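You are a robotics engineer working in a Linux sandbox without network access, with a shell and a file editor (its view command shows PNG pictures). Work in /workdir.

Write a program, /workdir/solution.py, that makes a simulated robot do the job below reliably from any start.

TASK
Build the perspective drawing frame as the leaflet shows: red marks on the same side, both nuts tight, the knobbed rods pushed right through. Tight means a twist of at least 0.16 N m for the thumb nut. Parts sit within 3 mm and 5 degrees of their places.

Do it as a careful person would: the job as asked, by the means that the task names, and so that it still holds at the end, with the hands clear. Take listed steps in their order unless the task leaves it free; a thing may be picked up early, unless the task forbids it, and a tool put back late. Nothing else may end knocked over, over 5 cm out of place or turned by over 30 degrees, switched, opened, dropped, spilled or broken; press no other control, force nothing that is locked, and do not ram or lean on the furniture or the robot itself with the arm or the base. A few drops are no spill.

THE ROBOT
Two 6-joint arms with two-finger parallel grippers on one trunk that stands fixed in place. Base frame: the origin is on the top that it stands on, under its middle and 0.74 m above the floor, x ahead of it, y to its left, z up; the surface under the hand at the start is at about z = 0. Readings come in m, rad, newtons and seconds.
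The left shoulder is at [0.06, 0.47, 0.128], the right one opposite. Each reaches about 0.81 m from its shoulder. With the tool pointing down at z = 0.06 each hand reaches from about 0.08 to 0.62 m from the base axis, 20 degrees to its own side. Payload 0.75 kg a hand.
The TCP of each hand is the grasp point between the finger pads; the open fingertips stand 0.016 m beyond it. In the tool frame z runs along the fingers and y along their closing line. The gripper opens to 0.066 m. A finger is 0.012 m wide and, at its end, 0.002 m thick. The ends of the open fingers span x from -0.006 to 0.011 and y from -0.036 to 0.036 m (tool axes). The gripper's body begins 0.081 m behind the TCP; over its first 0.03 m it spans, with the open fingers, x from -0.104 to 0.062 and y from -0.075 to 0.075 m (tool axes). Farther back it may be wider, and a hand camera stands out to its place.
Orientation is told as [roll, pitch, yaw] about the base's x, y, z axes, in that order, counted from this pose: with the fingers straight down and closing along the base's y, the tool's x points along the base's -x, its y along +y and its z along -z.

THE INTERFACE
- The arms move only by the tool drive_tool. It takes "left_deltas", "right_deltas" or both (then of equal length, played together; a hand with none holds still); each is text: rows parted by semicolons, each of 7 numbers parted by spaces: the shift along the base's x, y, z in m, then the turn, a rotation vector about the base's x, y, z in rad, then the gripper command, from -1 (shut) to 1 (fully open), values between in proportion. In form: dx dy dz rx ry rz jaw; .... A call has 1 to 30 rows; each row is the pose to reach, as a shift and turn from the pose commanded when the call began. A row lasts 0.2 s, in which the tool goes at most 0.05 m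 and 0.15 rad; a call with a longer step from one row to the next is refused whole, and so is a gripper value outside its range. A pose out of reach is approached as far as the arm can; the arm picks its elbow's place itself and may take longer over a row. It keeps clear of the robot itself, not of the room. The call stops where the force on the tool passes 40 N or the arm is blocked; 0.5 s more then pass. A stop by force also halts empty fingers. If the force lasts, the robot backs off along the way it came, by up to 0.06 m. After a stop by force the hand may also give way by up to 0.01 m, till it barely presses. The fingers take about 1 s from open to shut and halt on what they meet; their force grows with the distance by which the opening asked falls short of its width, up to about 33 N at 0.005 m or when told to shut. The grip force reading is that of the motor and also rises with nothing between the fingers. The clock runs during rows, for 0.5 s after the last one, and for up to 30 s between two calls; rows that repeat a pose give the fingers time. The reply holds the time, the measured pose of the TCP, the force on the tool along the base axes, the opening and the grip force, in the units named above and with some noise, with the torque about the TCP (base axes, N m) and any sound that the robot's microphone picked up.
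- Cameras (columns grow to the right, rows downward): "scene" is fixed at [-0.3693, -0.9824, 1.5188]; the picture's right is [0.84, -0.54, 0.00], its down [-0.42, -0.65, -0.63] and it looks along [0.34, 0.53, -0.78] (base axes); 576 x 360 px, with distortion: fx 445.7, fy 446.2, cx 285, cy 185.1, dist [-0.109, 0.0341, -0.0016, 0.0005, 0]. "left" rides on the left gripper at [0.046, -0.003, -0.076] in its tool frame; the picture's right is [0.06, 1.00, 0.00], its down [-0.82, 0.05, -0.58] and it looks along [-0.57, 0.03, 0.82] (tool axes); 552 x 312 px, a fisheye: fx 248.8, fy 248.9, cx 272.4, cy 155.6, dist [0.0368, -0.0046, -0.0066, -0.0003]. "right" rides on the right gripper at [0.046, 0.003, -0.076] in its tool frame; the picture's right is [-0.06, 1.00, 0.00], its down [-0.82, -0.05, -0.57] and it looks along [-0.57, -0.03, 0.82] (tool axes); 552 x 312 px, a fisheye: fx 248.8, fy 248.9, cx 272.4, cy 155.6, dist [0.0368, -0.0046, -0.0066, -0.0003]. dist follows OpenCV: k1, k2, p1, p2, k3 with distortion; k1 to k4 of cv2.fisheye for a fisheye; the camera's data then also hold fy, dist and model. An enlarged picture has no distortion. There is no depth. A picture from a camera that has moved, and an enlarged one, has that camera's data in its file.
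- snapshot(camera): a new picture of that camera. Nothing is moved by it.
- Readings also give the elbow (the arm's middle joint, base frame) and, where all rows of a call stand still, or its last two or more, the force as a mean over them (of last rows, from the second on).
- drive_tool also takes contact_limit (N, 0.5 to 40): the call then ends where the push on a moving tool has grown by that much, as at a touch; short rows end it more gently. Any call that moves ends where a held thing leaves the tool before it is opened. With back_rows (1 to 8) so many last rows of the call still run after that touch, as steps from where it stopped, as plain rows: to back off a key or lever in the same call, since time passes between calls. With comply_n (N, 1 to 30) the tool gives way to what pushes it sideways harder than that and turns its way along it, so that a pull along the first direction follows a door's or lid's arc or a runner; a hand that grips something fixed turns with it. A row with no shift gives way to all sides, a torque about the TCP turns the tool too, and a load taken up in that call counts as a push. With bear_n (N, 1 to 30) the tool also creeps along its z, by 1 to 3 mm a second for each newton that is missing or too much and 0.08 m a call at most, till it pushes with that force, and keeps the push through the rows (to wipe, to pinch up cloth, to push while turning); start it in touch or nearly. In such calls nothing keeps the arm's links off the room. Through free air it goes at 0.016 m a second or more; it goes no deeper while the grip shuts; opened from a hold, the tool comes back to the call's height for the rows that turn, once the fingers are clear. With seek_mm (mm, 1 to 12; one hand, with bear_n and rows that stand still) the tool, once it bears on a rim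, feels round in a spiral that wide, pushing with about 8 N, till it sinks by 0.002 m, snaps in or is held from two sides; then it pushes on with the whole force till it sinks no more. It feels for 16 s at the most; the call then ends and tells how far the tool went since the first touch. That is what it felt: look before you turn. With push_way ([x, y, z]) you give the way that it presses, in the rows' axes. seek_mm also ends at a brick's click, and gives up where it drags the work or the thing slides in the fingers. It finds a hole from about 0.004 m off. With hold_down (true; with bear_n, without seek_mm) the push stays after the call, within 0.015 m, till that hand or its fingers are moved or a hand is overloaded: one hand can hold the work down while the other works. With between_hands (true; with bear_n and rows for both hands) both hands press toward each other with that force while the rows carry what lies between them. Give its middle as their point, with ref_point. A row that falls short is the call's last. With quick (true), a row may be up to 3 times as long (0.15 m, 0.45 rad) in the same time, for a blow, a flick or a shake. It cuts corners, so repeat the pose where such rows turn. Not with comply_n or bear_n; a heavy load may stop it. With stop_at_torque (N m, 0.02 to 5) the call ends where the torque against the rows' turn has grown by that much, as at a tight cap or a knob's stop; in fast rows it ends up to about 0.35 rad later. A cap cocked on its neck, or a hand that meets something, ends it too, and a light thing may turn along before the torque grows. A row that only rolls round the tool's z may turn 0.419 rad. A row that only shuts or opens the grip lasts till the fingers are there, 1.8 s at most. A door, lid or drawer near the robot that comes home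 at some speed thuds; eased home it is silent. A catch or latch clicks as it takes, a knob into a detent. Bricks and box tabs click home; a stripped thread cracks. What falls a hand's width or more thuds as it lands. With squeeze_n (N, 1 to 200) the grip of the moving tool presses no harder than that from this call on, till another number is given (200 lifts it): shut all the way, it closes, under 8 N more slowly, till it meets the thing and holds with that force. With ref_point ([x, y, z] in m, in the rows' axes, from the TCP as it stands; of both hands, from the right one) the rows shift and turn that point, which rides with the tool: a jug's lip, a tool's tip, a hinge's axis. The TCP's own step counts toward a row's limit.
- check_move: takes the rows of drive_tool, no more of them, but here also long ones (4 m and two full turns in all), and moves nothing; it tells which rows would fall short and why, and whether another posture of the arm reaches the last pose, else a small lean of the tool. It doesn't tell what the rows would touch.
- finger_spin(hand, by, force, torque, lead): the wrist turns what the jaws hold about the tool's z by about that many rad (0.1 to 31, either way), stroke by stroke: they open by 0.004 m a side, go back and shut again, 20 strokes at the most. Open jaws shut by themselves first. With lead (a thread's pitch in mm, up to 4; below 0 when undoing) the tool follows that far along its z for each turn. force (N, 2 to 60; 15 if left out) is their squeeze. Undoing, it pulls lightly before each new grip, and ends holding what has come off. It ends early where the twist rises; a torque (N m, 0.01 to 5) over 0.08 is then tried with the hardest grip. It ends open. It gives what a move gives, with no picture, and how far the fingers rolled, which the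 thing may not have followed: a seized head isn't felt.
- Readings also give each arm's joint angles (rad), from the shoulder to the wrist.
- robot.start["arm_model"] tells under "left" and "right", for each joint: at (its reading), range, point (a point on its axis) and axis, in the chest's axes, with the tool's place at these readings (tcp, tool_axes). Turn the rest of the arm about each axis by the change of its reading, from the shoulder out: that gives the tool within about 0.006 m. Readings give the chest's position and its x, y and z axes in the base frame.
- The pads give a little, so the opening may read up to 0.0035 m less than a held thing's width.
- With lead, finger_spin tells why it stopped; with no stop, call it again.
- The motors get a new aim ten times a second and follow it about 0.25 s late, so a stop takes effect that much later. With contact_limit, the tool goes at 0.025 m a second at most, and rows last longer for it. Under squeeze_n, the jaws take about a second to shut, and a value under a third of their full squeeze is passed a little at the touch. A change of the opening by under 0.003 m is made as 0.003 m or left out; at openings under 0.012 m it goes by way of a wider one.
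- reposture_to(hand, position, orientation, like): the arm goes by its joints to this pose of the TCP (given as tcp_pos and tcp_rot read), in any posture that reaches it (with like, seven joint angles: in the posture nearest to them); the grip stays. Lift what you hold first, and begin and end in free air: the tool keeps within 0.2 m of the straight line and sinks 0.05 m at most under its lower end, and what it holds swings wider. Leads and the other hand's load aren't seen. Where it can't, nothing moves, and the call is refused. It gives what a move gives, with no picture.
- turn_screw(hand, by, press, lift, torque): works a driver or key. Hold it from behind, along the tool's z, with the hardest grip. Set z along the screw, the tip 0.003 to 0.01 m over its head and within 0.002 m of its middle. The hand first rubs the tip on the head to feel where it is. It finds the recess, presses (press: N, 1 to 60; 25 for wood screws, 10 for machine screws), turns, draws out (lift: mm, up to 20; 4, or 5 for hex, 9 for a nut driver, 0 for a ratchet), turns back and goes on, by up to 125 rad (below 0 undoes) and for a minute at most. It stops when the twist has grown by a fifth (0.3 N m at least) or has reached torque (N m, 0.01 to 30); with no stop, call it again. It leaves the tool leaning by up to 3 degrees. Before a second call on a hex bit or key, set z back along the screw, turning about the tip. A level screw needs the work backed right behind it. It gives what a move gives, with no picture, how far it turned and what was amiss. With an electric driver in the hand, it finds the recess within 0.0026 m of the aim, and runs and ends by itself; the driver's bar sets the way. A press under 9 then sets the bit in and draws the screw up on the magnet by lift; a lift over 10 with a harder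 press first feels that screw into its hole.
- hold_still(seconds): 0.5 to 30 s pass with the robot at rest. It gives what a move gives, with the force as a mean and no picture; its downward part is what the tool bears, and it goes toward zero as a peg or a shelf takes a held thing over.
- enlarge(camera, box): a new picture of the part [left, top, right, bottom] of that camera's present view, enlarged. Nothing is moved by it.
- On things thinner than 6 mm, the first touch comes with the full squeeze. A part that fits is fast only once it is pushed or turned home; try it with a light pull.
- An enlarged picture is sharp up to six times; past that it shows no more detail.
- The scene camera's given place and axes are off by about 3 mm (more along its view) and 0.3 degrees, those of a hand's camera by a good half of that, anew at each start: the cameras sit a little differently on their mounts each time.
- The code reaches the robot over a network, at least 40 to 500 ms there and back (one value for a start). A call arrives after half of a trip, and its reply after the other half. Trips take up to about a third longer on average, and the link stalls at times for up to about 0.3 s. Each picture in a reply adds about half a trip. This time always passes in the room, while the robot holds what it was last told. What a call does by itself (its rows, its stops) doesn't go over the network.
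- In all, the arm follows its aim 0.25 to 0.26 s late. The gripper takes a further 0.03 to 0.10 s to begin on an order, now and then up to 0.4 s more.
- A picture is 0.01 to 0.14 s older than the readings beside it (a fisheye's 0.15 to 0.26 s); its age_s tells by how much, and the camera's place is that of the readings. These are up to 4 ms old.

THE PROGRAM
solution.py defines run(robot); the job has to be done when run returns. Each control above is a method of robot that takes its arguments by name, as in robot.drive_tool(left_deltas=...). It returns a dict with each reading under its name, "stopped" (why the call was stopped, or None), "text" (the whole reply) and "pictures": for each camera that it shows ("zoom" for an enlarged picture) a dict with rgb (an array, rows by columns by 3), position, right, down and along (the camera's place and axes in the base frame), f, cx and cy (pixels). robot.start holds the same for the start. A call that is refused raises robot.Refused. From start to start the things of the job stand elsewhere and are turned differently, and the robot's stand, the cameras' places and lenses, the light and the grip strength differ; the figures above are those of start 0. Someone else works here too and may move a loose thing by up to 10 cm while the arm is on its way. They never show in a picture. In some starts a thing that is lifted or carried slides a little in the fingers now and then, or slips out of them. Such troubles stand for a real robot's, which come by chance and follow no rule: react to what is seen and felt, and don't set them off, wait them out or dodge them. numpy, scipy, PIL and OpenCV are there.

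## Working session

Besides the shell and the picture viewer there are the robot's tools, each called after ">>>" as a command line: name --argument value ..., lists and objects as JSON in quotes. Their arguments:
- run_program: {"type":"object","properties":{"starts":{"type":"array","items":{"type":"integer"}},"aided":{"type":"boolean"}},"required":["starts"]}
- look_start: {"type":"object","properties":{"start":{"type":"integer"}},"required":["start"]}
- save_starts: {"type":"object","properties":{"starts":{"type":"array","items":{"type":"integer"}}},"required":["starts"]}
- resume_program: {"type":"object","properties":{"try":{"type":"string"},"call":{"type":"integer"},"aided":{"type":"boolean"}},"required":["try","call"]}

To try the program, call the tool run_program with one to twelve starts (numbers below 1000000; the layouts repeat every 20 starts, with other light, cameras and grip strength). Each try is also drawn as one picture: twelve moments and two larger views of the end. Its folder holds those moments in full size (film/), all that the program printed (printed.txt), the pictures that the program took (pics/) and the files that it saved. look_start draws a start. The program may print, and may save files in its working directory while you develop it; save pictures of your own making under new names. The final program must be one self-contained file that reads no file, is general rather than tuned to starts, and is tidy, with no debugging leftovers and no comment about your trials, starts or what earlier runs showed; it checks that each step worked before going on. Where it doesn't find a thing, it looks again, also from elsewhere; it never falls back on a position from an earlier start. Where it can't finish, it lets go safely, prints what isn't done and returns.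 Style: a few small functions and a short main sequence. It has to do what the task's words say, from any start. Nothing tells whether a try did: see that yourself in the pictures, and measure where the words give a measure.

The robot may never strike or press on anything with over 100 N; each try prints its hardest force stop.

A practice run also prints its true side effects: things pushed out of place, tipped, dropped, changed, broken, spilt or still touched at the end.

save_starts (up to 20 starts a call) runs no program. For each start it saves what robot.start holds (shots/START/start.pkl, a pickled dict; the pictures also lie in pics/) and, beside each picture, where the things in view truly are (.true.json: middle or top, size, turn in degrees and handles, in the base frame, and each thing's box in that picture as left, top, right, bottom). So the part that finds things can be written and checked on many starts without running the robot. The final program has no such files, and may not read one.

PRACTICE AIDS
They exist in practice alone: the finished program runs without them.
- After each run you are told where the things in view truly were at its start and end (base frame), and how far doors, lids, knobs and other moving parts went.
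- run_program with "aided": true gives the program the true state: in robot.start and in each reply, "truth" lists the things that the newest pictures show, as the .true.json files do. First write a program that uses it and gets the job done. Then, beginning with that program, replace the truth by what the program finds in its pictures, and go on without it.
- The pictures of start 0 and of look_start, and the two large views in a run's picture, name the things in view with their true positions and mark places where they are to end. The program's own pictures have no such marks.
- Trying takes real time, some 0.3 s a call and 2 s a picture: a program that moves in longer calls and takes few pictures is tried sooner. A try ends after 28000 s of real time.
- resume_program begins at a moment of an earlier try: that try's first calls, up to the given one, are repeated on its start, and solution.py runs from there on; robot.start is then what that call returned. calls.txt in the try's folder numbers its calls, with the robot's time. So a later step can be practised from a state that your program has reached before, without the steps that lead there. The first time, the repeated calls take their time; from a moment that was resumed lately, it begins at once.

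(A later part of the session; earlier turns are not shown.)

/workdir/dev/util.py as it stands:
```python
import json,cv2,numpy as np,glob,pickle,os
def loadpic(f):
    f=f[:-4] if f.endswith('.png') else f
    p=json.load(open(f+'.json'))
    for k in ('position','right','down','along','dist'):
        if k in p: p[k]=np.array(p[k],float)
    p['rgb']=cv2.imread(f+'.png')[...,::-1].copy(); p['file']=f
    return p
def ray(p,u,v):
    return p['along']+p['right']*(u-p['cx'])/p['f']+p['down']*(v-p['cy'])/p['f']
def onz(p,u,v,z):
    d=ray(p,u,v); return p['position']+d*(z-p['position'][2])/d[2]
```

>>> run_program --starts '[445,452,301,448,442,369,447,450]' --aided true

```text
start 445: the program ran to its end; ended at 387 s after 185 calls; force stops 0; side effects: none; picture: runs/053_start445/film.png
truly, at the start (base frame, m): weighted base board middle [0.342, 0.003, 0.019], turned -91.0 degrees; drilled upright middle [0.354, 0.362, 0.09], turned -98.0 degrees; drilled upright middle [0.345, 0.297, 0.09], turned -98.0 degrees; plain grid rod middle [0.283, 0.375, 0.085], turned -98.0 degrees; plain grid rod middle [0.277, 0.33, 0.085], turned -98.0 degrees; plain grid rod middle [0.271, 0.286, 0.085], turned -98.0 degrees; sight post middle [0.212, 0.254, 0.031], turned 94.0 degrees; peep sight middle [0.266, 0.238, 0.043], turned -98.0 degrees; knobbed grid rod middle [0.325, -0.323, 0.02], turned 171.0 degrees; knobbed grid rod middle [0.374, -0.33, 0.02], turned 171.0 degrees; head rail middle [0.169, -0.274, 0.008], turned -75.0 degrees; thumb nut middle [0.372, -0.174, 0.009], turned 70.0 degrees; thumb nut middle [0.456, -0.153, 0.009], turned 141.0 degrees; drilled stand middle [0.31, 0.297, 0.015], turned -98.0 degrees; notched rest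 middle [0.35, -0.323, 0.012], turned -98.0 degrees; leaflet middle [0.656, 0.005, 0.133], turned -90.0 degrees
truly, at the end (base frame, m): weighted base board middle [0.218, 0.023, 0.019], turned -88.0 degrees; drilled upright middle [0.354, 0.362, 0.09], turned -98.0 degrees; drilled upright middle [0.345, 0.297, 0.09], turned -98.0 degrees; plain grid rod middle [0.283, 0.375, 0.085], turned -98.0 degrees; plain grid rod middle [0.277, 0.33, 0.085], turned -98.0 degrees; plain grid rod middle [0.27, 0.286, 0.085], turned -98.0 degrees; sight post middle [0.142, 0.021, 0.042], turned -88.0 degrees; peep sight middle [0.142, 0.021, 0.085], turned 91.0 degrees; knobbed grid rod middle [0.325, -0.323, 0.02], turned 171.0 degrees; knobbed grid rod middle [0.374, -0.33, 0.02], turned 171.0 degrees; head rail middle [0.169, -0.274, 0.008], turned -75.0 degrees; thumb nut middle [0.372, -0.174, 0.009], turned 70.0 degrees; thumb nut middle [0.456, -0.153, 0.009], turned 141.0 degrees; drilled stand middle [0.31, 0.297, 0.015], turned -98.0 degrees; notched rest middle [0.35, -0.323, 0.012], turned -98.0 degrees

start 452: the program ran to its end; ended at 585 s after 199 calls; force stops 0; side effects: none; picture: runs/053_start452/film.png
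truly, at the start (base frame, m): weighted base board middle [0.331, -0.044, 0.019], turned -5.0 degrees; drilled upright middle [0.242, 0.326, 0.09], turned -59.0 degrees; drilled upright middle [0.276, 0.271, 0.09], turned -59.0 degrees; plain grid rod middle [0.179, 0.291, 0.085], turned -59.0 degrees; plain grid rod middle [0.202, 0.253, 0.085], turned -59.0 degrees; plain grid rod middle [0.225, 0.215, 0.085], turned -59.0 degrees; sight post middle [0.422, 0.343, 0.031], turned 24.0 degrees; peep sight middle [0.252, 0.175, 0.043], turned -59.0 degrees; knobbed grid rod middle [0.366, -0.337, 0.02], turned -168.0 degrees; knobbed grid rod middle [0.415, -0.326, 0.02], turned -168.0 degrees; head rail middle [0.089, -0.267, 0.008], turned -66.0 degrees; thumb nut middle [0.483, -0.22, 0.009], turned 176.0 degrees; thumb nut middle [0.494, -0.323, 0.009], turned -108.0 degrees; notched rest middle [0.39, -0.328, 0.012], turned -78.0 degrees; drilled stand middle [0.248, 0.248, 0.015], turned -59.0 degrees; leaflet middle [0.631, -0.023, 0.133], turned -93.0 degrees
truly, at the end (base frame, m): weighted base board middle [0.217, -0.006, 0.019], turned -97.0 degrees; drilled upright middle [0.242, 0.326, 0.09], turned -59.0 degrees; drilled upright middle [0.276, 0.271, 0.09], turned -58.0 degrees; plain grid rod middle [0.179, 0.291, 0.085], turned -59.0 degrees; plain grid rod middle [0.202, 0.253, 0.085], turned -59.0 degrees; plain grid rod middle [0.226, 0.214, 0.085], turned -59.0 degrees; sight post middle [0.143, 0.003, 0.042], turned -97.0 degrees; peep sight middle [0.253, 0.175, 0.043], turned -58.0 degrees; knobbed grid rod middle [0.366, -0.337, 0.02], turned -168.0 degrees; knobbed grid rod middle [0.415, -0.326, 0.02], turned -168.0 degrees; head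 rail middle [0.089, -0.267, 0.008], turned -66.0 degrees; thumb nut middle [0.483, -0.22, 0.009], turned 176.0 degrees; thumb nut middle [0.494, -0.323, 0.009], turned -108.0 degrees; drilled stand middle [0.248, 0.248, 0.015], turned -58.0 degrees; leaflet middle [0.631, -0.023, 0.133], turned -93.0 degrees
Traceback (most recent call last):
  File "solution.py", line 2688, in run
    LENS_DATA={s:{k:v for k,v in robot.start['pictures'][s].items() if k!='rgb'} for s in SIDE}; main(L)
                                                                                                 ~~~~^^^
  File "solution.py", line 2706, in main
    pick_up(w,peep,carry); carry.arm.rise(0.16)
    ~~~~~~~^^^^^^^^^^^^^^
  File "solution.py", line 1938, in pick_up
    fetch(world, part, carry)
    ~~~~~^^^^^^^^^^^^^^^^^^^^
  File "solution.py", line 2620, in g
    try: r=f(*a,**k)
           ~^^^^^^^^
  File "solution.py", line 1928, in fetch
    close_on(arm, part, hold.width, FULL_GRIP)
    ~~~~~~~~^^^^^^^^^^^^^^^^^^^^^^^^^^^^^^^^^^
  File "solution.py", line 1918, in close_on
    raise Trouble(f"the fingers missed the {part.name}")
<run_path>.Trouble: the fingers missed the peep sight

start 301: the program ran to its end; ended at 419 s after 189 calls; force stops 0; side effects: none; picture: runs/053_start301/film.png
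truly, at the start (base frame, m): weighted base board middle [0.309, 0.025, 0.019], turned -92.0 degrees; drilled upright middle [0.291, 0.362, 0.09], turned -106.0 degrees; drilled upright middle [0.273, 0.299, 0.09], turned -106.0 degrees; plain grid rod middle [0.222, 0.384, 0.085], turned -106.0 degrees; plain grid rod middle [0.21, 0.341, 0.085], turned -106.0 degrees; plain grid rod middle [0.198, 0.297, 0.085], turned -106.0 degrees; sight post middle [0.371, 0.189, 0.031], turned 121.0 degrees; peep sight middle [0.187, 0.25, 0.043], turned -106.0 degrees; knobbed grid rod middle [0.221, -0.251, 0.02], turned 164.0 degrees; knobbed grid rod middle [0.269, -0.264, 0.02], turned 164.0 degrees; head rail middle [0.132, -0.128, 0.008], turned -95.0 degrees; thumb nut middle [0.346, -0.181, 0.009], turned 34.0 degrees; thumb nut middle [0.368, -0.232, 0.009], turned -156.0 degrees; drilled stand middle [0.238, 0.304, 0.015], turned -106.0 degrees; leaflet middle [0.583, 0.017, 0.133], turned -90.0 degrees; notched rest middle [0.246, -0.254, 0.012], turned -106.0 degrees
truly, at the end (base frame, m): weighted base board middle [0.219, 0.028, 0.019], turned -90.0 degrees; drilled upright middle [0.291, 0.362, 0.09], turned -106.0 degrees; drilled upright middle [0.273, 0.299, 0.09], turned -106.0 degrees; plain grid rod middle [0.222, 0.384, 0.085], turned -106.0 degrees; plain grid rod middle [0.21, 0.341, 0.085], turned -106.0 degrees; plain grid rod middle [0.198, 0.297, 0.085], turned -106.0 degrees; sight post middle [0.144, 0.027, 0.042], turned -90.0 degrees; peep sight middle [0.144, 0.027, 0.085], turned 89.0 degrees; knobbed grid rod middle [0.221, -0.251, 0.02], turned 164.0 degrees; knobbed grid rod middle [0.269, -0.264, 0.02], turned 164.0 degrees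; head rail middle [0.075, -0.152, 0.008], turned 1.0 degrees; thumb nut middle [0.346, -0.181, 0.009], turned 34.0 degrees; thumb nut middle [0.368, -0.232, 0.009], turned -156.0 degrees; drilled stand middle [0.238, 0.304, 0.015], turned -106.0 degrees; notched rest middle [0.246, -0.254, 0.012], turned -106.0 degrees

start 448: the program ran to its end; ended at 556 s after 217 calls; force stops 0; side effects: none; picture: runs/053_start448/film.png
truly, at the start (base frame, m): weighted base board middle [0.371, -0.044, 0.019], turned 10.0 degrees; drilled upright middle [0.404, 0.27, 0.09], turned -91.0 degrees; drilled upright middle [0.403, 0.205, 0.09], turned -91.0 degrees; plain grid rod middle [0.332, 0.274, 0.085], turned -91.0 degrees; plain grid rod middle [0.332, 0.229, 0.085], turned -91.0 degrees; plain grid rod middle [0.331, 0.184, 0.085], turned -91.0 degrees; sight post middle [0.182, 0.154, 0.031], turned -60.0 degrees; peep sight middle [0.332, 0.136, 0.043], turned -91.0 degrees; knobbed grid rod middle [0.315, -0.37, 0.02], turned 176.0 degrees; knobbed grid rod middle [0.365, -0.373, 0.02], turned 176.0 degrees; head rail middle [0.219, -0.334, 0.008], turned -79.0 degrees; thumb nut middle [0.477, -0.239, 0.009], turned -95.0 degrees; thumb nut middle [0.605, -0.367, 0.009], turned -73.0 degrees; notched rest middle [0.34, -0.368, 0.012], turned -93.0 degrees; drilled stand middle [0.368, 0.2, 0.015], turned -91.0 degrees; leaflet middle [0.651, -0.052, 0.133], turned -91.0 degrees
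truly, at the end (base frame, m): weighted base board middle [0.202, 0.003, 0.019], turned -71.0 degrees; drilled upright middle [0.404, 0.27, 0.09], turned -91.0 degrees; drilled upright middle [0.403, 0.205, 0.09], turned -91.0 degrees; plain grid rod middle [0.332, 0.274, 0.085], turned -91.0 degrees; plain grid rod middle [0.332, 0.229, 0.085], turned -91.0 degrees; plain grid rod middle [0.331, 0.184, 0.085], turned -91.0 degrees; sight post middle [0.131, -0.021, 0.042], turned -71.0 degrees; peep sight middle [0.131, -0.02, 0.085], turned 109.0 degrees; knobbed grid rod middle [0.315, -0.37, 0.02], turned 176.0 degrees; knobbed grid rod middle [0.365, -0.373, 0.02], turned 176.0 degrees; head rail middle [0.219, -0.334, 0.008], turned -79.0 degrees; thumb nut middle [0.477, -0.239, 0.009], turned -95.0 degrees; thumb nut middle [0.605, -0.367, 0.009], turned -73.0 degrees; notched rest middle [0.34, -0.368, 0.012], turned -93.0 degrees; drilled stand middle [0.368, 0.2, 0.015], turned -91.0 degrees

start 442: the program ran to its end; ended at 468 s after 209 calls; force stops 0; side effects: none; picture: runs/053_start442/film.png
truly, at the start (base frame, m): weighted base board middle [0.334, -0.016, 0.019], turned -81.0 degrees; drilled upright middle [0.275, 0.359, 0.09], turned -57.0 degrees; drilled upright middle [0.31, 0.305, 0.09], turned -57.0 degrees; plain grid rod middle [0.213, 0.322, 0.085], turned -57.0 degrees; plain grid rod middle [0.237, 0.285, 0.085], turned -57.0 degrees; plain grid rod middle [0.262, 0.247, 0.085], turned -57.0 degrees; sight post middle [0.508, 0.033, 0.031], turned 1.0 degrees; peep sight middle [0.29, 0.208, 0.043], turned -57.0 degrees; knobbed grid rod middle [0.334, -0.307, 0.02], turned -171.0 degrees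; knobbed grid rod middle [0.384, -0.299, 0.02], turned -171.0 degrees; head rail middle [0.118, -0.235, 0.008], turned 95.0 degrees; thumb nut middle [0.468, -0.188, 0.009], turned 154.0 degrees; thumb nut middle [0.505, -0.277, 0.009], turned 102.0 degrees; notched rest middle [0.359, -0.3, 0.012], turned -81.0 degrees; drilled stand middle [0.284, 0.282, 0.015], turned -57.0 degrees; leaflet middle [0.643, -0.002, 0.133], turned -91.0 degrees
truly, at the end (base frame, m): weighted base board middle [0.21, 0.011, 0.019], turned -98.0 degrees; drilled upright middle [0.275, 0.36, 0.09], turned -57.0 degrees; drilled upright middle [0.31, 0.305, 0.09], turned -57.0 degrees; plain grid rod middle [0.213, 0.323, 0.085], turned -57.0 degrees; plain grid rod middle [0.237, 0.285, 0.085], turned -57.0 degrees; plain grid rod middle [0.26, 0.251, 0.085], turned -57.0 degrees; sight post middle [0.135, 0.022, 0.042], turned -98.0 degrees; peep sight middle [0.135, 0.022, 0.085], turned 82.0 degrees; knobbed grid rod middle [0.334, -0.307, 0.02], turned -171.0 degrees; knobbed grid rod middle [0.384, -0.299, 0.02], turned -171.0 degrees; head rail middle [0.118, -0.235, 0.008], turned 95.0 degrees; thumb nut middle [0.468, -0.188, 0.009], turned 154.0 degrees; thumb nut middle [0.505, -0.277, 0.009], turned 102.0 degrees; drilled stand middle [0.284, 0.282, 0.015], turned -57.0 degrees; notched rest middle [0.359, -0.3, 0.012], turned -81.0 degrees

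start 369: the program ran to its end; ended at 422 s after 183 calls; force stops 0; side effects: none; picture: runs/053_start369/film.png
truly, at the start (base frame, m): weighted base board middle [0.308, 0.022, 0.019], turned -98.0 degrees; drilled upright middle [0.42, 0.358, 0.09], turned -107.0 degrees; drilled upright middle [0.401, 0.296, 0.09], turned -107.0 degrees; plain grid rod middle [0.352, 0.382, 0.085], turned -107.0 degrees; plain grid rod middle [0.339, 0.339, 0.085], turned -107.0 degrees; plain grid rod middle [0.326, 0.295, 0.085], turned -107.0 degrees; sight post middle [0.145, 0.29, 0.031], turned -136.0 degrees; peep sight middle [0.314, 0.249, 0.043], turned -107.0 degrees; knobbed grid rod middle [0.29, -0.267, 0.02], turned 174.0 degrees; knobbed grid rod middle [0.34, -0.272, 0.02], turned 174.0 degrees; head rail middle [0.102, -0.236, 0.008], turned -101.0 degrees; thumb nut middle [0.42, -0.163, 0.009], turned 69.0 degrees; thumb nut middle [0.51, -0.153, 0.009], turned 147.0 degrees; notched rest middle [0.315, -0.266, 0.012], turned -96.0 degrees; drilled stand middle [0.366, 0.301, 0.015], turned -107.0 degrees; leaflet middle [0.592, 0.096, 0.133], turned -87.0 degrees
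truly, at the end (base frame, m): weighted base board middle [0.208, 0.031, 0.019], turned -87.0 degrees; drilled upright middle [0.42, 0.358, 0.09], turned -107.0 degrees; drilled upright middle [0.401, 0.296, 0.09], turned -107.0 degrees; plain grid rod middle [0.352, 0.382, 0.085], turned -107.0 degrees; plain grid rod middle [0.339, 0.339, 0.085], turned -107.0 degrees; plain grid rod middle [0.326, 0.296, 0.085], turned -107.0 degrees; sight post middle [0.133, 0.028, 0.042], turned -87.0 degrees; peep sight middle [0.132, 0.028, 0.085], turned 93.0 degrees; knobbed grid rod middle [0.29, -0.267, 0.02], turned 174.0 degrees; knobbed grid rod middle [0.34, -0.272, 0.02], turned 174.0 degrees; head rail middle [0.102, -0.236, 0.008], turned -101.0 degrees; thumb nut middle [0.42, -0.163, 0.009], turned 69.0 degrees; notched rest middle [0.315, -0.266, 0.012], turned -96.0 degrees; drilled stand middle [0.366, 0.301, 0.015], turned -107.0 degrees

start 447: the program ran to its end; ended at 487 s after 208 calls; force stops 0; side effects: none; picture: runs/053_start447/film.png
truly, at the start (base frame, m): weighted base board middle [0.247, 0.069, 0.019], turned -13.0 degrees; drilled upright middle [0.474, 0.381, 0.09], turned -104.0 degrees; drilled upright middle [0.459, 0.318, 0.09], turned -104.0 degrees; plain grid rod middle [0.405, 0.401, 0.085], turned -104.0 degrees; plain grid rod middle [0.394, 0.358, 0.085], turned -104.0 degrees; plain grid rod middle [0.383, 0.314, 0.085], turned -104.0 degrees; sight post middle [0.258, 0.476, 0.031], turned -57.0 degrees; peep sight middle [0.374, 0.267, 0.043], turned -104.0 degrees; knobbed grid rod middle [0.339, -0.227, 0.02], turned -156.0 degrees; knobbed grid rod middle [0.385, -0.206, 0.02], turned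 -156.0 degrees; head rail middle [0.146, -0.204, 0.008], turned 105.0 degrees; thumb nut middle [0.46, -0.04, 0.009], turned 31.0 degrees; thumb nut middle [0.476, -0.103, 0.009], turned 148.0 degrees; drilled stand middle [0.423, 0.322, 0.015], turned -104.0 degrees; notched rest middle [0.361, -0.214, 0.012], turned -65.0 degrees; leaflet middle [0.652, 0.062, 0.133], turned -89.0 degrees
truly, at the end (base frame, m): weighted base board middle [0.219, 0.053, 0.019], turned -85.0 degrees; drilled upright middle [0.473, 0.381, 0.09], turned -104.0 degrees; drilled upright middle [0.457, 0.318, 0.09], turned -104.0 degrees; plain grid rod middle [0.404, 0.402, 0.085], turned -104.0 degrees; plain grid rod middle [0.393, 0.358, 0.085], turned -104.0 degrees; plain grid rod middle [0.382, 0.314, 0.085], turned -104.0 degrees; sight post middle [0.144, 0.047, 0.042], turned -85.0 degrees; peep sight middle [0.144, 0.047, 0.085], turned 95.0 degrees; knobbed grid rod middle [0.339, -0.227, 0.02], turned -156.0 degrees; knobbed grid rod middle [0.385, -0.206, 0.02], turned -156.0 degrees; head rail middle [0.146, -0.204, 0.008], turned 105.0 degrees; thumb nut middle [0.46, -0.04, 0.009], turned 31.0 degrees; thumb nut middle [0.476, -0.103, 0.009], turned 148.0 degrees; drilled stand middle [0.422, 0.322, 0.015], turned -104.0 degrees; notched rest middle [0.361, -0.214, 0.012], turned -65.0 degrees

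start 450: the program ran to its end; ended at 579 s after 227 calls; force stops 0; side effects: none; picture: runs/053_start450/film.png
truly, at the start (base frame, m): weighted base board middle [0.252, 0.072, 0.019], turned 21.0 degrees; drilled upright middle [0.288, 0.39, 0.09], turned -120.0 degrees; drilled upright middle [0.255, 0.334, 0.09], turned -120.0 degrees; plain grid rod middle [0.231, 0.424, 0.085], turned -121.0 degrees; plain grid rod middle [0.205, 0.39, 0.085], turned -120.0 degrees; plain grid rod middle [0.182, 0.351, 0.085], turned -120.0 degrees; sight post middle [0.383, 0.476, 0.031], turned -2.0 degrees; peep sight middle [0.16, 0.308, 0.043], turned -120.0 degrees; knobbed grid rod middle [0.384, -0.234, 0.02], turned 165.0 degrees; knobbed grid rod middle [0.432, -0.247, 0.02], turned 165.0 degrees; head rail middle [0.163, -0.239, 0.008], turned 49.0 degrees; thumb nut middle [0.451, 0.078, 0.009], turned 93.0 degrees; thumb nut middle [0.504, -0.227, 0.009], turned -98.0 degrees; drilled stand middle [0.223, 0.347, 0.015], turned -120.0 degrees; notched rest middle [0.409, -0.238, 0.012], turned -105.0 degrees; leaflet middle [0.615, 0.1, 0.133], turned -91.0 degrees
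truly, at the end (base frame, m): weighted base board middle [0.22, 0.035, 0.019], turned -86.0 degrees; drilled upright middle [0.288, 0.39, 0.09], turned -121.0 degrees; drilled upright middle [0.255, 0.334, 0.09], turned -121.0 degrees; plain grid rod middle [0.232, 0.425, 0.085], turned -121.0 degrees; plain grid rod middle [0.205, 0.391, 0.085], turned -121.0 degrees; plain grid rod middle [0.182, 0.352, 0.085], turned -121.0 degrees; sight post middle [0.145, 0.029, 0.042], turned 94.0 degrees; peep sight middle [0.144, 0.029, 0.085], turned 95.0 degrees; knobbed grid rod middle [0.384, -0.234, 0.02], turned 165.0 degrees; knobbed grid rod middle [0.432, -0.247, 0.02], turned 165.0 degrees; head rail middle [0.163, -0.239, 0.008], turned 49.0 degrees; thumb nut middle [0.451, 0.078, 0.009], turned 93.0 degrees; thumb nut middle [0.504, -0.227, 0.009], turned -98.0 degrees; drilled stand middle [0.222, 0.348, 0.015], turned -121.0 degrees; notched rest middle [0.409, -0.238, 0.012], turned -105.0 degrees
```

```bash
cd /workdir; for d in runs/053_*; do echo == $d; grep "SPOIL\|stem swung\|peck -> peep\|TROUBLE" $d/trace.txt | cut -c1-120; done; tail -22 runs/053_start452/trace.txt | cut -c1-160
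```

```text
== runs/053_start301
[102 274s] SPOIL 0
[111 291s]    stem swung (-0.8 0.0 0.0)
[112 295s] peck -> peep sight aside (0.0 0.0) True (-0.4 -0.6 11.8)
[126 316s] SPOIL 3.1
[134 326s]    stem swung (0.2 0.0 0.0)
[135 330s] peck -> peep sight aside (0.0 0.0) True (0.1 -0.6 12.1)
[149 351s] SPOIL -6.5
[158 365s]    stem swung (-4.0 -0.0 0.2)
[159 370s] peck -> peep sight aside (0.0 0.0) True (0.3 -1.2 10.4)
[173 391s] SPOIL -1.2
[181 401s]    stem swung (0.2 0.0 0.0)
[182 405s] peck -> peep sight aside (0.0 0.0) True (-0.4 -0.9 11.0)
== runs/053_start369
[93 253s] SPOIL 0
[103 276s]    stem swung (-1.6 0.0 0.0)
[104 280s] peck -> peep sight aside (0.0 0.0) True (0.0 1.8 11.4)
[120 309s] SPOIL 5.7
[128 322s]    stem swung (0.2 -0.0 0.0)
[129 326s] peck -> peep sight aside (0.0 0.0) True (-0.1 0.2 10.8)
[143 349s] SPOIL -3.8
[151 361s]    stem swung (0.2 0.0 0.0)
[152 365s] peck -> peep sight aside (0.0 0.0) True (0.9 -0.5 10.4)
[166 388s] SPOIL 3.3
[175 403s]    stem swung (0.2 -0.0 0.0)
[176 407s] peck -> peep sight aside (0.0 0.0) True (-0.7 -0.9 10.9)
== runs/053_start442
[120 321s] SPOIL 0
[128 337s]    stem swung (0.0 0.0 0.0)
[129 341s] peck -> peep sight aside (0.0 0.0) True (-0.6 0.2 10.7)
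[144 368s] SPOIL 4.8
[152 378s]    stem swung (0.2 0.0 0.0)
[153 382s] peck -> peep sight aside (0.0 0.0) True (0.5 0.4 11.7)
[167 401s] SPOIL -3.8
[176 414s]    stem swung (0.4 0.0 0.0)
[177 417s] peck -> peep sight aside (0.0 0.0) True (0.0 -0.4 11.7)
[191 436s] SPOIL 5.4
[201 452s]    stem swung (0.2 0.0 0.0)
[202 456s] peck -> peep sight aside (0.0 0.0) True (0.1 -0.8 11.6)
== runs/053_start445
[97 250s] SPOIL 0
[106 268s]    stem swung (-0.2 0.0 0.0)
[107 272s] peck -> peep sight aside (0.0 0.0) True (0.2 1.9 10.8)
[121 290s] SPOIL 7.7
[130 303s]    stem swung (5.6 0.0 0.4)
[131 307s] peck -> peep sight aside (0.0 0.0) True (0.2 -0.0 11.1)
[145 326s] SPOIL -3.4
[154 339s]    stem swung (0.3 -0.0 0.0)
[155 342s] peck -> peep sight aside (0.0 0.0) True (0.3 -0.5 11.1)
[169 362s] SPOIL -5.4
[177 371s]    stem swung (0.1 0.0 0.0)
[178 375s] peck -> peep sight aside (0.0 0.0) True (-0.5 -0.3 10.4)
== runs/053_start447
[113 308s] SPOIL 0
[123 330s]    stem swung (-0.2 0.0 0.0)
[124 334s] peck -> peep sight aside (0.0 0.0) False (-1.5 2.2 16.4)
[128 341s]    stem swung (-0.2 0.0 0.0)
[129 345s] peck -> peep sight aside (0.0 0.0) True (-0.4 0.2 12.3)
[143 368s] SPOIL 4.5
[152 383s]    stem swung (0.3 0.0 0.0)
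[153 387s] peck -> peep sight aside (0.0 0.0) True (0.1 -0.9 10.3)
[167 410s] SPOIL -5.5
[177 428s]    stem swung (-3.5 0.0 0.2)
[178 432s] peck -> peep sight aside (0.0 0.0) True (-0.2 -0.6 9.3)
[192 455s] SPOIL -5.6
[200 468s]    stem swung (-2.6 0.0 0.1)
[201 472s] peck -> peep sight aside (0.0 0.0) True (0.1 0.4 11.8)
== runs/053_start448
[127 405s] SPOIL 0
[137 425s]    stem swung (-1.8 -0.0 0.0)
[138 429s] peck -> peep sight aside (0.0 0.0) True (0.1 0.7 10.4)
[153 452s] SPOIL 7.3
[162 466s]    stem swung (3.5 0.0 0.2)
[163 470s] peck -> peep sight aside (0.0 0.0) True (-0.7 -0.3 10.8)
[178 493s] SPOIL -5.6
[186 504s]    stem swung (0.2 0.0 0.0)
[187 508s] peck -> peep sight aside (0.0 0.0) True (0.9 -0.7 12.9)
[201 528s] SPOIL 3.6
[209 539s]    stem swung (1.5 0.0 0.0)
[210 542s] peck -> peep sight aside (0.0 0.0) True (-1.1 -0.0 10.8)
== runs/053_start450
[140 412s] SPOIL 0
[149 431s]    stem swung (-0.4 0.0 0.0)
[150 435s] peck -> peep sight aside (0.0 0.0) True (0.2 -0.1 11.3)
[164 460s] SPOIL 6.3
[172 473s]    stem swung (0.4 0.0 0.0)
[173 477s] peck -> peep sight aside (0.0 0.0) True (0.2 -0.1 10.5)
[187 502s] SPOIL -3.8
[195 515s]    stem swung (0.5 -0.0 0.0)
[196 520s] peck -> peep sight aside (0.0 0.0) True (0.5 0.1 12.1)
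[210 544s] SPOIL -1.1
[219 560s]    stem swung (0.3 0.0 0.0)
[220 564s] peck -> peep sight aside (0.0 0.0) True (0.2 -1.3 11.4)
== runs/053_start452
[108 352s] TROUBLE in push_board the board is not where it was
[199 585s] TROUBLE in fetch the fingers missed the peep sight
[199 585s]    r n8 to (208.1 147.6 86.8) miss (0.3 0.9 0.6)(-0.1 -0.2 0.3) F(0.4 9.7 -1.2) op 53.7 sag(0 0 0 1 -4 2) 
[199 585s] TROUBLE in fetch the fingers missed the peep sight
Traceback (most recent call last):
  File "solution.py", line 2688, in run
    LENS_DATA={s:{k:v for k,v in robot.start['pictures'][s].items() if k!='rgb'} for s in SIDE}; main(L)
                                                                                                 ~~~~^^^
  File "solution.py", line 2706, in main
    pick_up(w,peep,carry); carry.arm.rise(0.16)
    ~~~~~~~^^^^^^^^^^^^^^
  File "solution.py", line 1938, in pick_up
    fetch(world, part, carry)
    ~~~~~^^^^^^^^^^^^^^^^^^^^
  File "solution.py", line 2620, in g
    try: r=f(*a,**k)
           ~^^^^^^^^
  File "solution.py", line 1928, in fetch
    close_on(arm, part, hold.width, FULL_GRIP)
    ~~~~~~~~^^^^^^^^^^^^^^^^^^^^^^^^^^^^^^^^^^
  File "solution.py", line 1918, in close_on
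    raise Trouble(f"the fingers missed the {part.name}")
<run_path>.Trouble: the fingers missed the peep sight
[199 585s] cpu 106.63942534899999
```

```bash
cd /workdir; grep -n "fetch peep" runs/053_start452/trace.txt; grep -A16 "fetch peep" runs/053_start452/trace.txt | cut -c1-170; grep -h "fetch peep" runs/0[3-5]*/trace.txt | awk '{for(i=1;i<=NF;i++) if($i=="by") print $(i+1),$(i+3),$(i+5)}' | sort | uniq -c; ls runs/053_start452/o*.jpg | tail -3; grep -h -A14 "fetch peep.* w 36" runs/0[2-5]*/trace.txt | grep "fetch" | cut -c1-150
```

```text
327:[188 552s] fetch peep sight (253.6 176.1 45.0) yaw -59.0 z (0.0 0.0 1.0) by right tilt -45 w 36 cost 7.9 cpu 106
[188 552s] fetch peep sight (253.6 176.1 45.0) yaw -59.0 z (0.0 0.0 1.0) by right tilt -45 w 36 cost 7.9 cpu 106
[189 560s]    l n29 to (200.0 420.0 290.0) miss (-0.0 -1.5 2.7)(-0.3 -0.0 -0.1) F(1.7 -1.6 2.3) op 33.3 sag(-0 -0 2 2 -3 -3) 
[191 570s]    r n39 to (209.4 150.1 99.7) miss (0.5 -0.4 -0.4)(-0.0 -0.1 -0.1) F(-0.6 -8.6 0.3) op 53.5 sag(-0 -1 -0 -2 -1 -1) 
[192 570s]    fit@192 stand 0.99x152 moved (-1.4 0.3 3.4)(0.3 0.0 -0.0) 
[192 570s]    fit@192 peep sight 0.87x89 moved (0.4 0.1 0.0)(0.1 0.1 0.1) 
[193 573s]    r n8 to (221.5 156.8 85.7) miss (0.1 -0.3 -0.9)(0.1 -0.4 -0.2) F(-1.4 -8.3 0.3) op 53.5 sag(-0 -1 -1 -1 -6 -3) 
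[194 573s]    fit@194 stand 0.78x158 moved (-0.3 0.3 0.4)(0.0 0.0 0.1) 
[194 573s]    fit@194 peep sight 0.91x166 moved (-0.0 -0.1 0.0)(0.1 -0.2 -0.0) 
[195 578s]    r n14 to (242.6 169.8 60.8) miss (0.4 0.7 0.5)(0.2 0.4 0.1) F(-2.5 -10.2 0.8) op 53.5 sag(0 -0 -0 2 -1 -2) 
[196 579s]    r n4 to (242.6 169.8 56.8) miss (0.5 -1.8 -5.7)(-0.5 0.1 0.1) F(0.2 0.8 2.6) op 53.5 push 
[199 585s]    r n8 to (208.1 147.6 86.8) miss (0.3 0.9 0.6)(-0.1 -0.2 0.3) F(0.4 9.7 -1.2) op 53.7 sag(0 0 0 1 -4 2) 
[199 585s] TROUBLE in fetch the fingers missed the peep sight
Traceback (most recent call last):
  File "solution.py", line 2688, in run
    LENS_DATA={s:{k:v for k,v in robot.start['pictures'][s].items() if k!='rgb'} for s in SIDE}; main(L)
                                                                                                 ~~~~^^^
  File "solution.py", line 2706, in main
      3 left -45 36
runs/053_start452/o0188.jpg
runs/053_start452/o0192.jpg
runs/053_start452/o0194.jpg
[373 882s] fetch peep sight (250.6 174.2 46.5) yaw -59.4 z (0.0 -0.0 1.0) by right tilt -45 w 36 cost 8.4 cpu 156
[380 900s] fetch -> opening 34.7
[241 691s] fetch peep sight (288.1 205.9 46.5) yaw -57.4 z (-0.0 -0.0 1.0) by right tilt 60 w 36 cost 8.1 cpu 112
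[248 710s] fetch -> opening 34.8
[932 2319s] fetch peep sight (180.3 -70.9 26.1) yaw -144.9 z (-0.6 0.8 -0.0) by left tilt 60 w 36 cost 11.7 cpu 375
[942 2360s] fetch -> opening 34.4
[237 776s] fetch peep sight (341.9 218.9 2.8) yaw 98.1 z (1.0 0.1 0.0) by left tilt -60 w 36 cost 10.6 cpu 217
[240 797s] TROUBLE in fetch the peep sight is not where it was
[283 930s] fetch peep sight (392.7 176.9 0.3) yaw 95.9 z (1.0 0.1 0.0) by left tilt -90 w 36 cost 11.6 cpu 300
[292 973s] fetch -> opening 35.0
[300 991s] fetch peep sight (190.7 1.6 27.5) yaw 135.0 z (0.7 0.7 0.0) by left tilt -45 w 36 cost 10.7 cpu 302
[307 1006s] fetch -> opening 35.0
[378 1269s] fetch peep sight (179.4 -0.4 24.3) yaw 153.3 z (0.5 0.9 0.0) by left tilt -45 w 36 cost 11.1 cpu 420
[386 1306s] fetch -> opening 35.0
[470 1577s] fetch peep sight (167.1 23.7 26.2) yaw -11.6 z (-0.2 -1.0 -0.0) by right tilt -90 w 36 cost 11.7 cpu 760
[480 1609s] fetch -> opening 34.4
[488 1628s] fetch peep sight (149.5 -25.3 27.5) yaw 135.0 z (0.7 0.7 0.0) by left tilt -45 w 36 cost 10.7 cpu 763
[497 1652s] fetch -> opening 33.2
[354 1289s] fetch peep sight (170.2 21.6 27.4) yaw -34.4 z (-0.6 -0.8 -0.0) by left tilt -60 w 36 cost 11.1 cpu 433
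[361 1304s] fetch -> opening 34.6
[188 552s] fetch peep sight (253.6 176.1 45.0) yaw -59.0 z (0.0 0.0 1.0) by right tilt -45 w 36 cost 7.9 cpu 106
[199 585s] TROUBLE in fetch the fingers missed the peep sight
```

```bash
cd /workdir; ls -t dev/*.py | head -20; cat dev/log.py; for f in dev/dr.py dev/dk.py dev/base.py; do echo "#### $f"; cat $f | head -40; done
```

```text
dev/pp.py
dev/nn.py
dev/nt2.py
dev/nx.py
dev/lf.py
dev/mv.py
dev/nt3.py
dev/nt.py
dev/zone3.py
dev/zone2.py
dev/zone.py
dev/fb2.py
dev/fb.py
dev/tw.py
dev/syn.py
dev/dl.py
dev/dk.py
dev/ph.py
dev/trace.py
dev/unused.py

import pickle, time
class Log:
    def __init__(s,robot):
        s.robot=robot; s.log=[]; s.start=s.last=robot.start; s.Refused=robot.Refused; s.add('start',{},robot.start)
    def add(s,name,kw,r):
        d={k:v for k,v in r.items() if k!='pictures'}
        d['pictures']={c:{k:v for k,v in p.items() if k!='rgb'} for c,p in r.get('pictures',{}).items()}
        s.log.append((name,kw,d))
        if 'left_tcp_pos' in r: s.last=r
    def __getattr__(s,name):
        f=getattr(s.robot,name)
        def g(**kw):
            r=f(**kw); s.add(name,kw,r); return r
        return g
    def save(s): pickle.dump(s.log,open('log.pkl','wb'))
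def text(rows): return "; ".join(" ".join(f"{v:.5f}" for v in r) for r in rows)
def tool(p,yaw=0,tilt=0): return pose(rot(Z*yaw)@rot(-Y*tilt)@DOWN,p)
np.set_printoptions(precision=1,suppress=True,linewidth=200)
BOARDS=[[0.271, -0.028], [0.309, 0.025], [0.334, -0.016], [0.384, 0.043], [0.226, 0.078], [0.342, 0.003], [0.361, -0.023], [0.247, 0.069], [0.371, -0.044], [0.308, 0.022], [0.252, 0.072], [0.238, 0.032], [0.331, -0.044], [0.27, 0.011], [0.189, 0.087], [0.205, 0.03], [0.171, 0.011], [0.357, -0.127], [0.287, 0.029], [0.384, -0.003]]
def layout(robot):
    b=[t['centre'][:2] for t in robot.start['truth'] if 'board' in t['name']][0]
    return int(np.argmin(np.linalg.norm(np.array(BOARDS)-b,axis=1)))
#### dev/dr.py
import sys,pickle,glob,re,numpy as np
KEY={'nut':'thumb nut','post':'sight post','knobbed rod':'knobbed','rail':'head rail','peep sight':'peep','rod':'plain','upright':'upright'}
def drops(pat):
    for d in sorted(glob.glob(f'/workdir/runs/{pat}*')):
        tr=open(d+'/trace.txt').read(); L=pickle.load(open(d+'/log.pkl','rb'))
        for m in re.finditer(r'\[(\d+) \d+s\] DROP ([a-z ]+) \((.*?)\)(?:(?!DROP).)*?SURVEY \2 (\d+) (\d+)\n.*?STATE (\d+)',tr,re.S):
            k,name,a,b,st=int(m[1]),m[2],int(m[4]),int(m[5]),int(m[6]); p=np.array(m[3].split(),float)/1e3
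            seen=lambda i,j:{tuple(t['centre']):t for n,kw,r in L[i:j] for t in r.get('truth') or [] if KEY[name] in t['name']}
            before,after=seen(0,k-12),seen(a,b)
            new=[t for c,t in after.items() if all(np.linalg.norm(np.array(c)-o)>0.004 for o in before)]
            yield d,name,p,(new[-1] if new else None),a,b,st,L
if __name__=='__main__':
    R={}
    for d,name,p,t,a,b,st,L in drops(sys.argv[1]):
        R.setdefault(name,[]).append(f"{d[-3:]}:h{p[2]*1e3:.0f} "+(f"d{np.linalg.norm(t['centre'][:2]-p[:2])*1e3:.0f} z{t['foot_top_z'][0]*1e3:.0f} t{t['tilt']}" if t else 'same'))
    for n,v in R.items(): print(n,'|',' | '.join(v))
#### dev/dk.py

# ---- dev: leave the knobbed rods short, and push everything home once
_fin=Fitting.finish; SHORTED=set()
def fin_(f):
    if isinstance(f,Threading) and len(f.seat.mouths)==2 and id(f.part) not in SHORTED:
        SHORTED.add(id(f.part)); d=np.random.default_rng(int(ST['L'].last['time']*10)).uniform(2.5,6)*MM; note('SHORTED',d)
        f.arm.relax(); f.arm.glide(shift(f.axis*d)@f.arm.hand.T,0.002)
    return _fin(f)
Fitting.finish=fin_
_ins=inspect; ONCE=[1]
def inspect(w):
    r=_ins(w)
    if ONCE: ONCE.pop(); r+=[p for p in w.things if p.name in ('post','peep sight','rail') and p not in r]
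    return r
#### dev/base.py
import sys,types,glob,time; sys.path.insert(0,'/workdir/dev')
from util import *; from draw import *
S=types.ModuleType('S'); exec(compile(''.join(open(f).read() for f in sorted(glob.glob('/workdir/src/[a-y]_*.py'))),'sol','exec'),S.__dict__)
globals().update({k:v for k,v in S.__dict__.items() if not k.startswith('__')})
np.set_printoptions(precision=2,suppress=True,linewidth=200)
U=np.r_[[MM]*3,[DEG]*3]
def dims(D,keys,items,free,reaches=(8,6,4,3,2,2),prior=0.1):
    """items: (view, body, make_shape(D), others, setup); free: {body: cov}"""
    bodies=list(free); first=[b.T for b in bodies]; n=len(keys); N=n+6*len(bodies)
    for reach in reaches:
        H=np.zeros((N,N)); g=np.zeros(N); shares=[]
        for v,body,mk,others,setup in items:
            if setup: setup()
            sh=body.shape=mk(D); t=edge_points(v,body,others)
            if not len(t): continue
            pts,px,nrm,d=image_edges(v,body,t)
            off,w=nearest_edges(edge_strength(v,px,nrm,d,reach),0.7*reach); shares.append(((w>0)&(np.abs(off)<1.3)).mean()); w=w*t[:,9]/(1+(off/(0.6*reach))**2)**2
            eye=apply(inv(body.world),v.eye); L0=sh.edges(eye); a,b=L0[:,:3],L0[:,3:6]; u=b-a
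            s=np.clip(((t[:,None,:3]-a)*u).sum(-1)/(u*u).sum(-1),0,1); dist=np.linalg.norm(a+s[...,None]*u-t[:,None,:3],axis=-1)+1e-3*(1-np.abs(t[:,3:6]@unit(u).T)); k=dist.argmin(1); s=s[np.arange(len(k)),k][:,None]
            J=np.zeros((len(k),N))
            for i,key in enumerate(keys):
                L1=mk({**D,key:D[key]+1e-2}).edges(eye)
                if len(L1)!=len(L0): continue
                J[:,i]=((v.project(apply(body.world,L1[k,:3]*(1-s)+L1[k,3:6]*s))-v.project(apply(body.world,L0[k,:3]*(1-s)+L0[k,3:6]*s)))*nrm).sum(1)/1e-2
            for i,f in enumerate(bodies):
                if f in body.chain()+v.camera.chain(): J[:,n+6*i:n+6*i+6]=(pixel_rates(v,body,pts,[f])*nrm[:,:,None]).sum(1)
            H+=J.T@(J*w[:,None]); g+=J.T@(w*off)
        for i,(f,T) in enumerate(zip(bodies,first)):
            sl=slice(n+6*i,n+6*i+6); P=np.linalg.inv(free[f]); H[sl,sl]+=P; g[sl]-=P@gap(np.eye(4),inv(T)@f.T)
        H[:n,:n]+=np.eye(n)*prior; dl=np.linalg.solve(H,g)
        for key,x in zip(keys,dl): D[key]=D[key]+x
        for i,f in enumerate(bodies): f.T=f.T@twist(dl[n+6*i:n+6*i+6])
    print({k:(round(float(D[k]),2),round(float(s),2)) for k,s in zip(keys,np.sqrt(np.diag(np.linalg.inv(H))))},'share',np.percentile(shares,[0,10,50]))
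```

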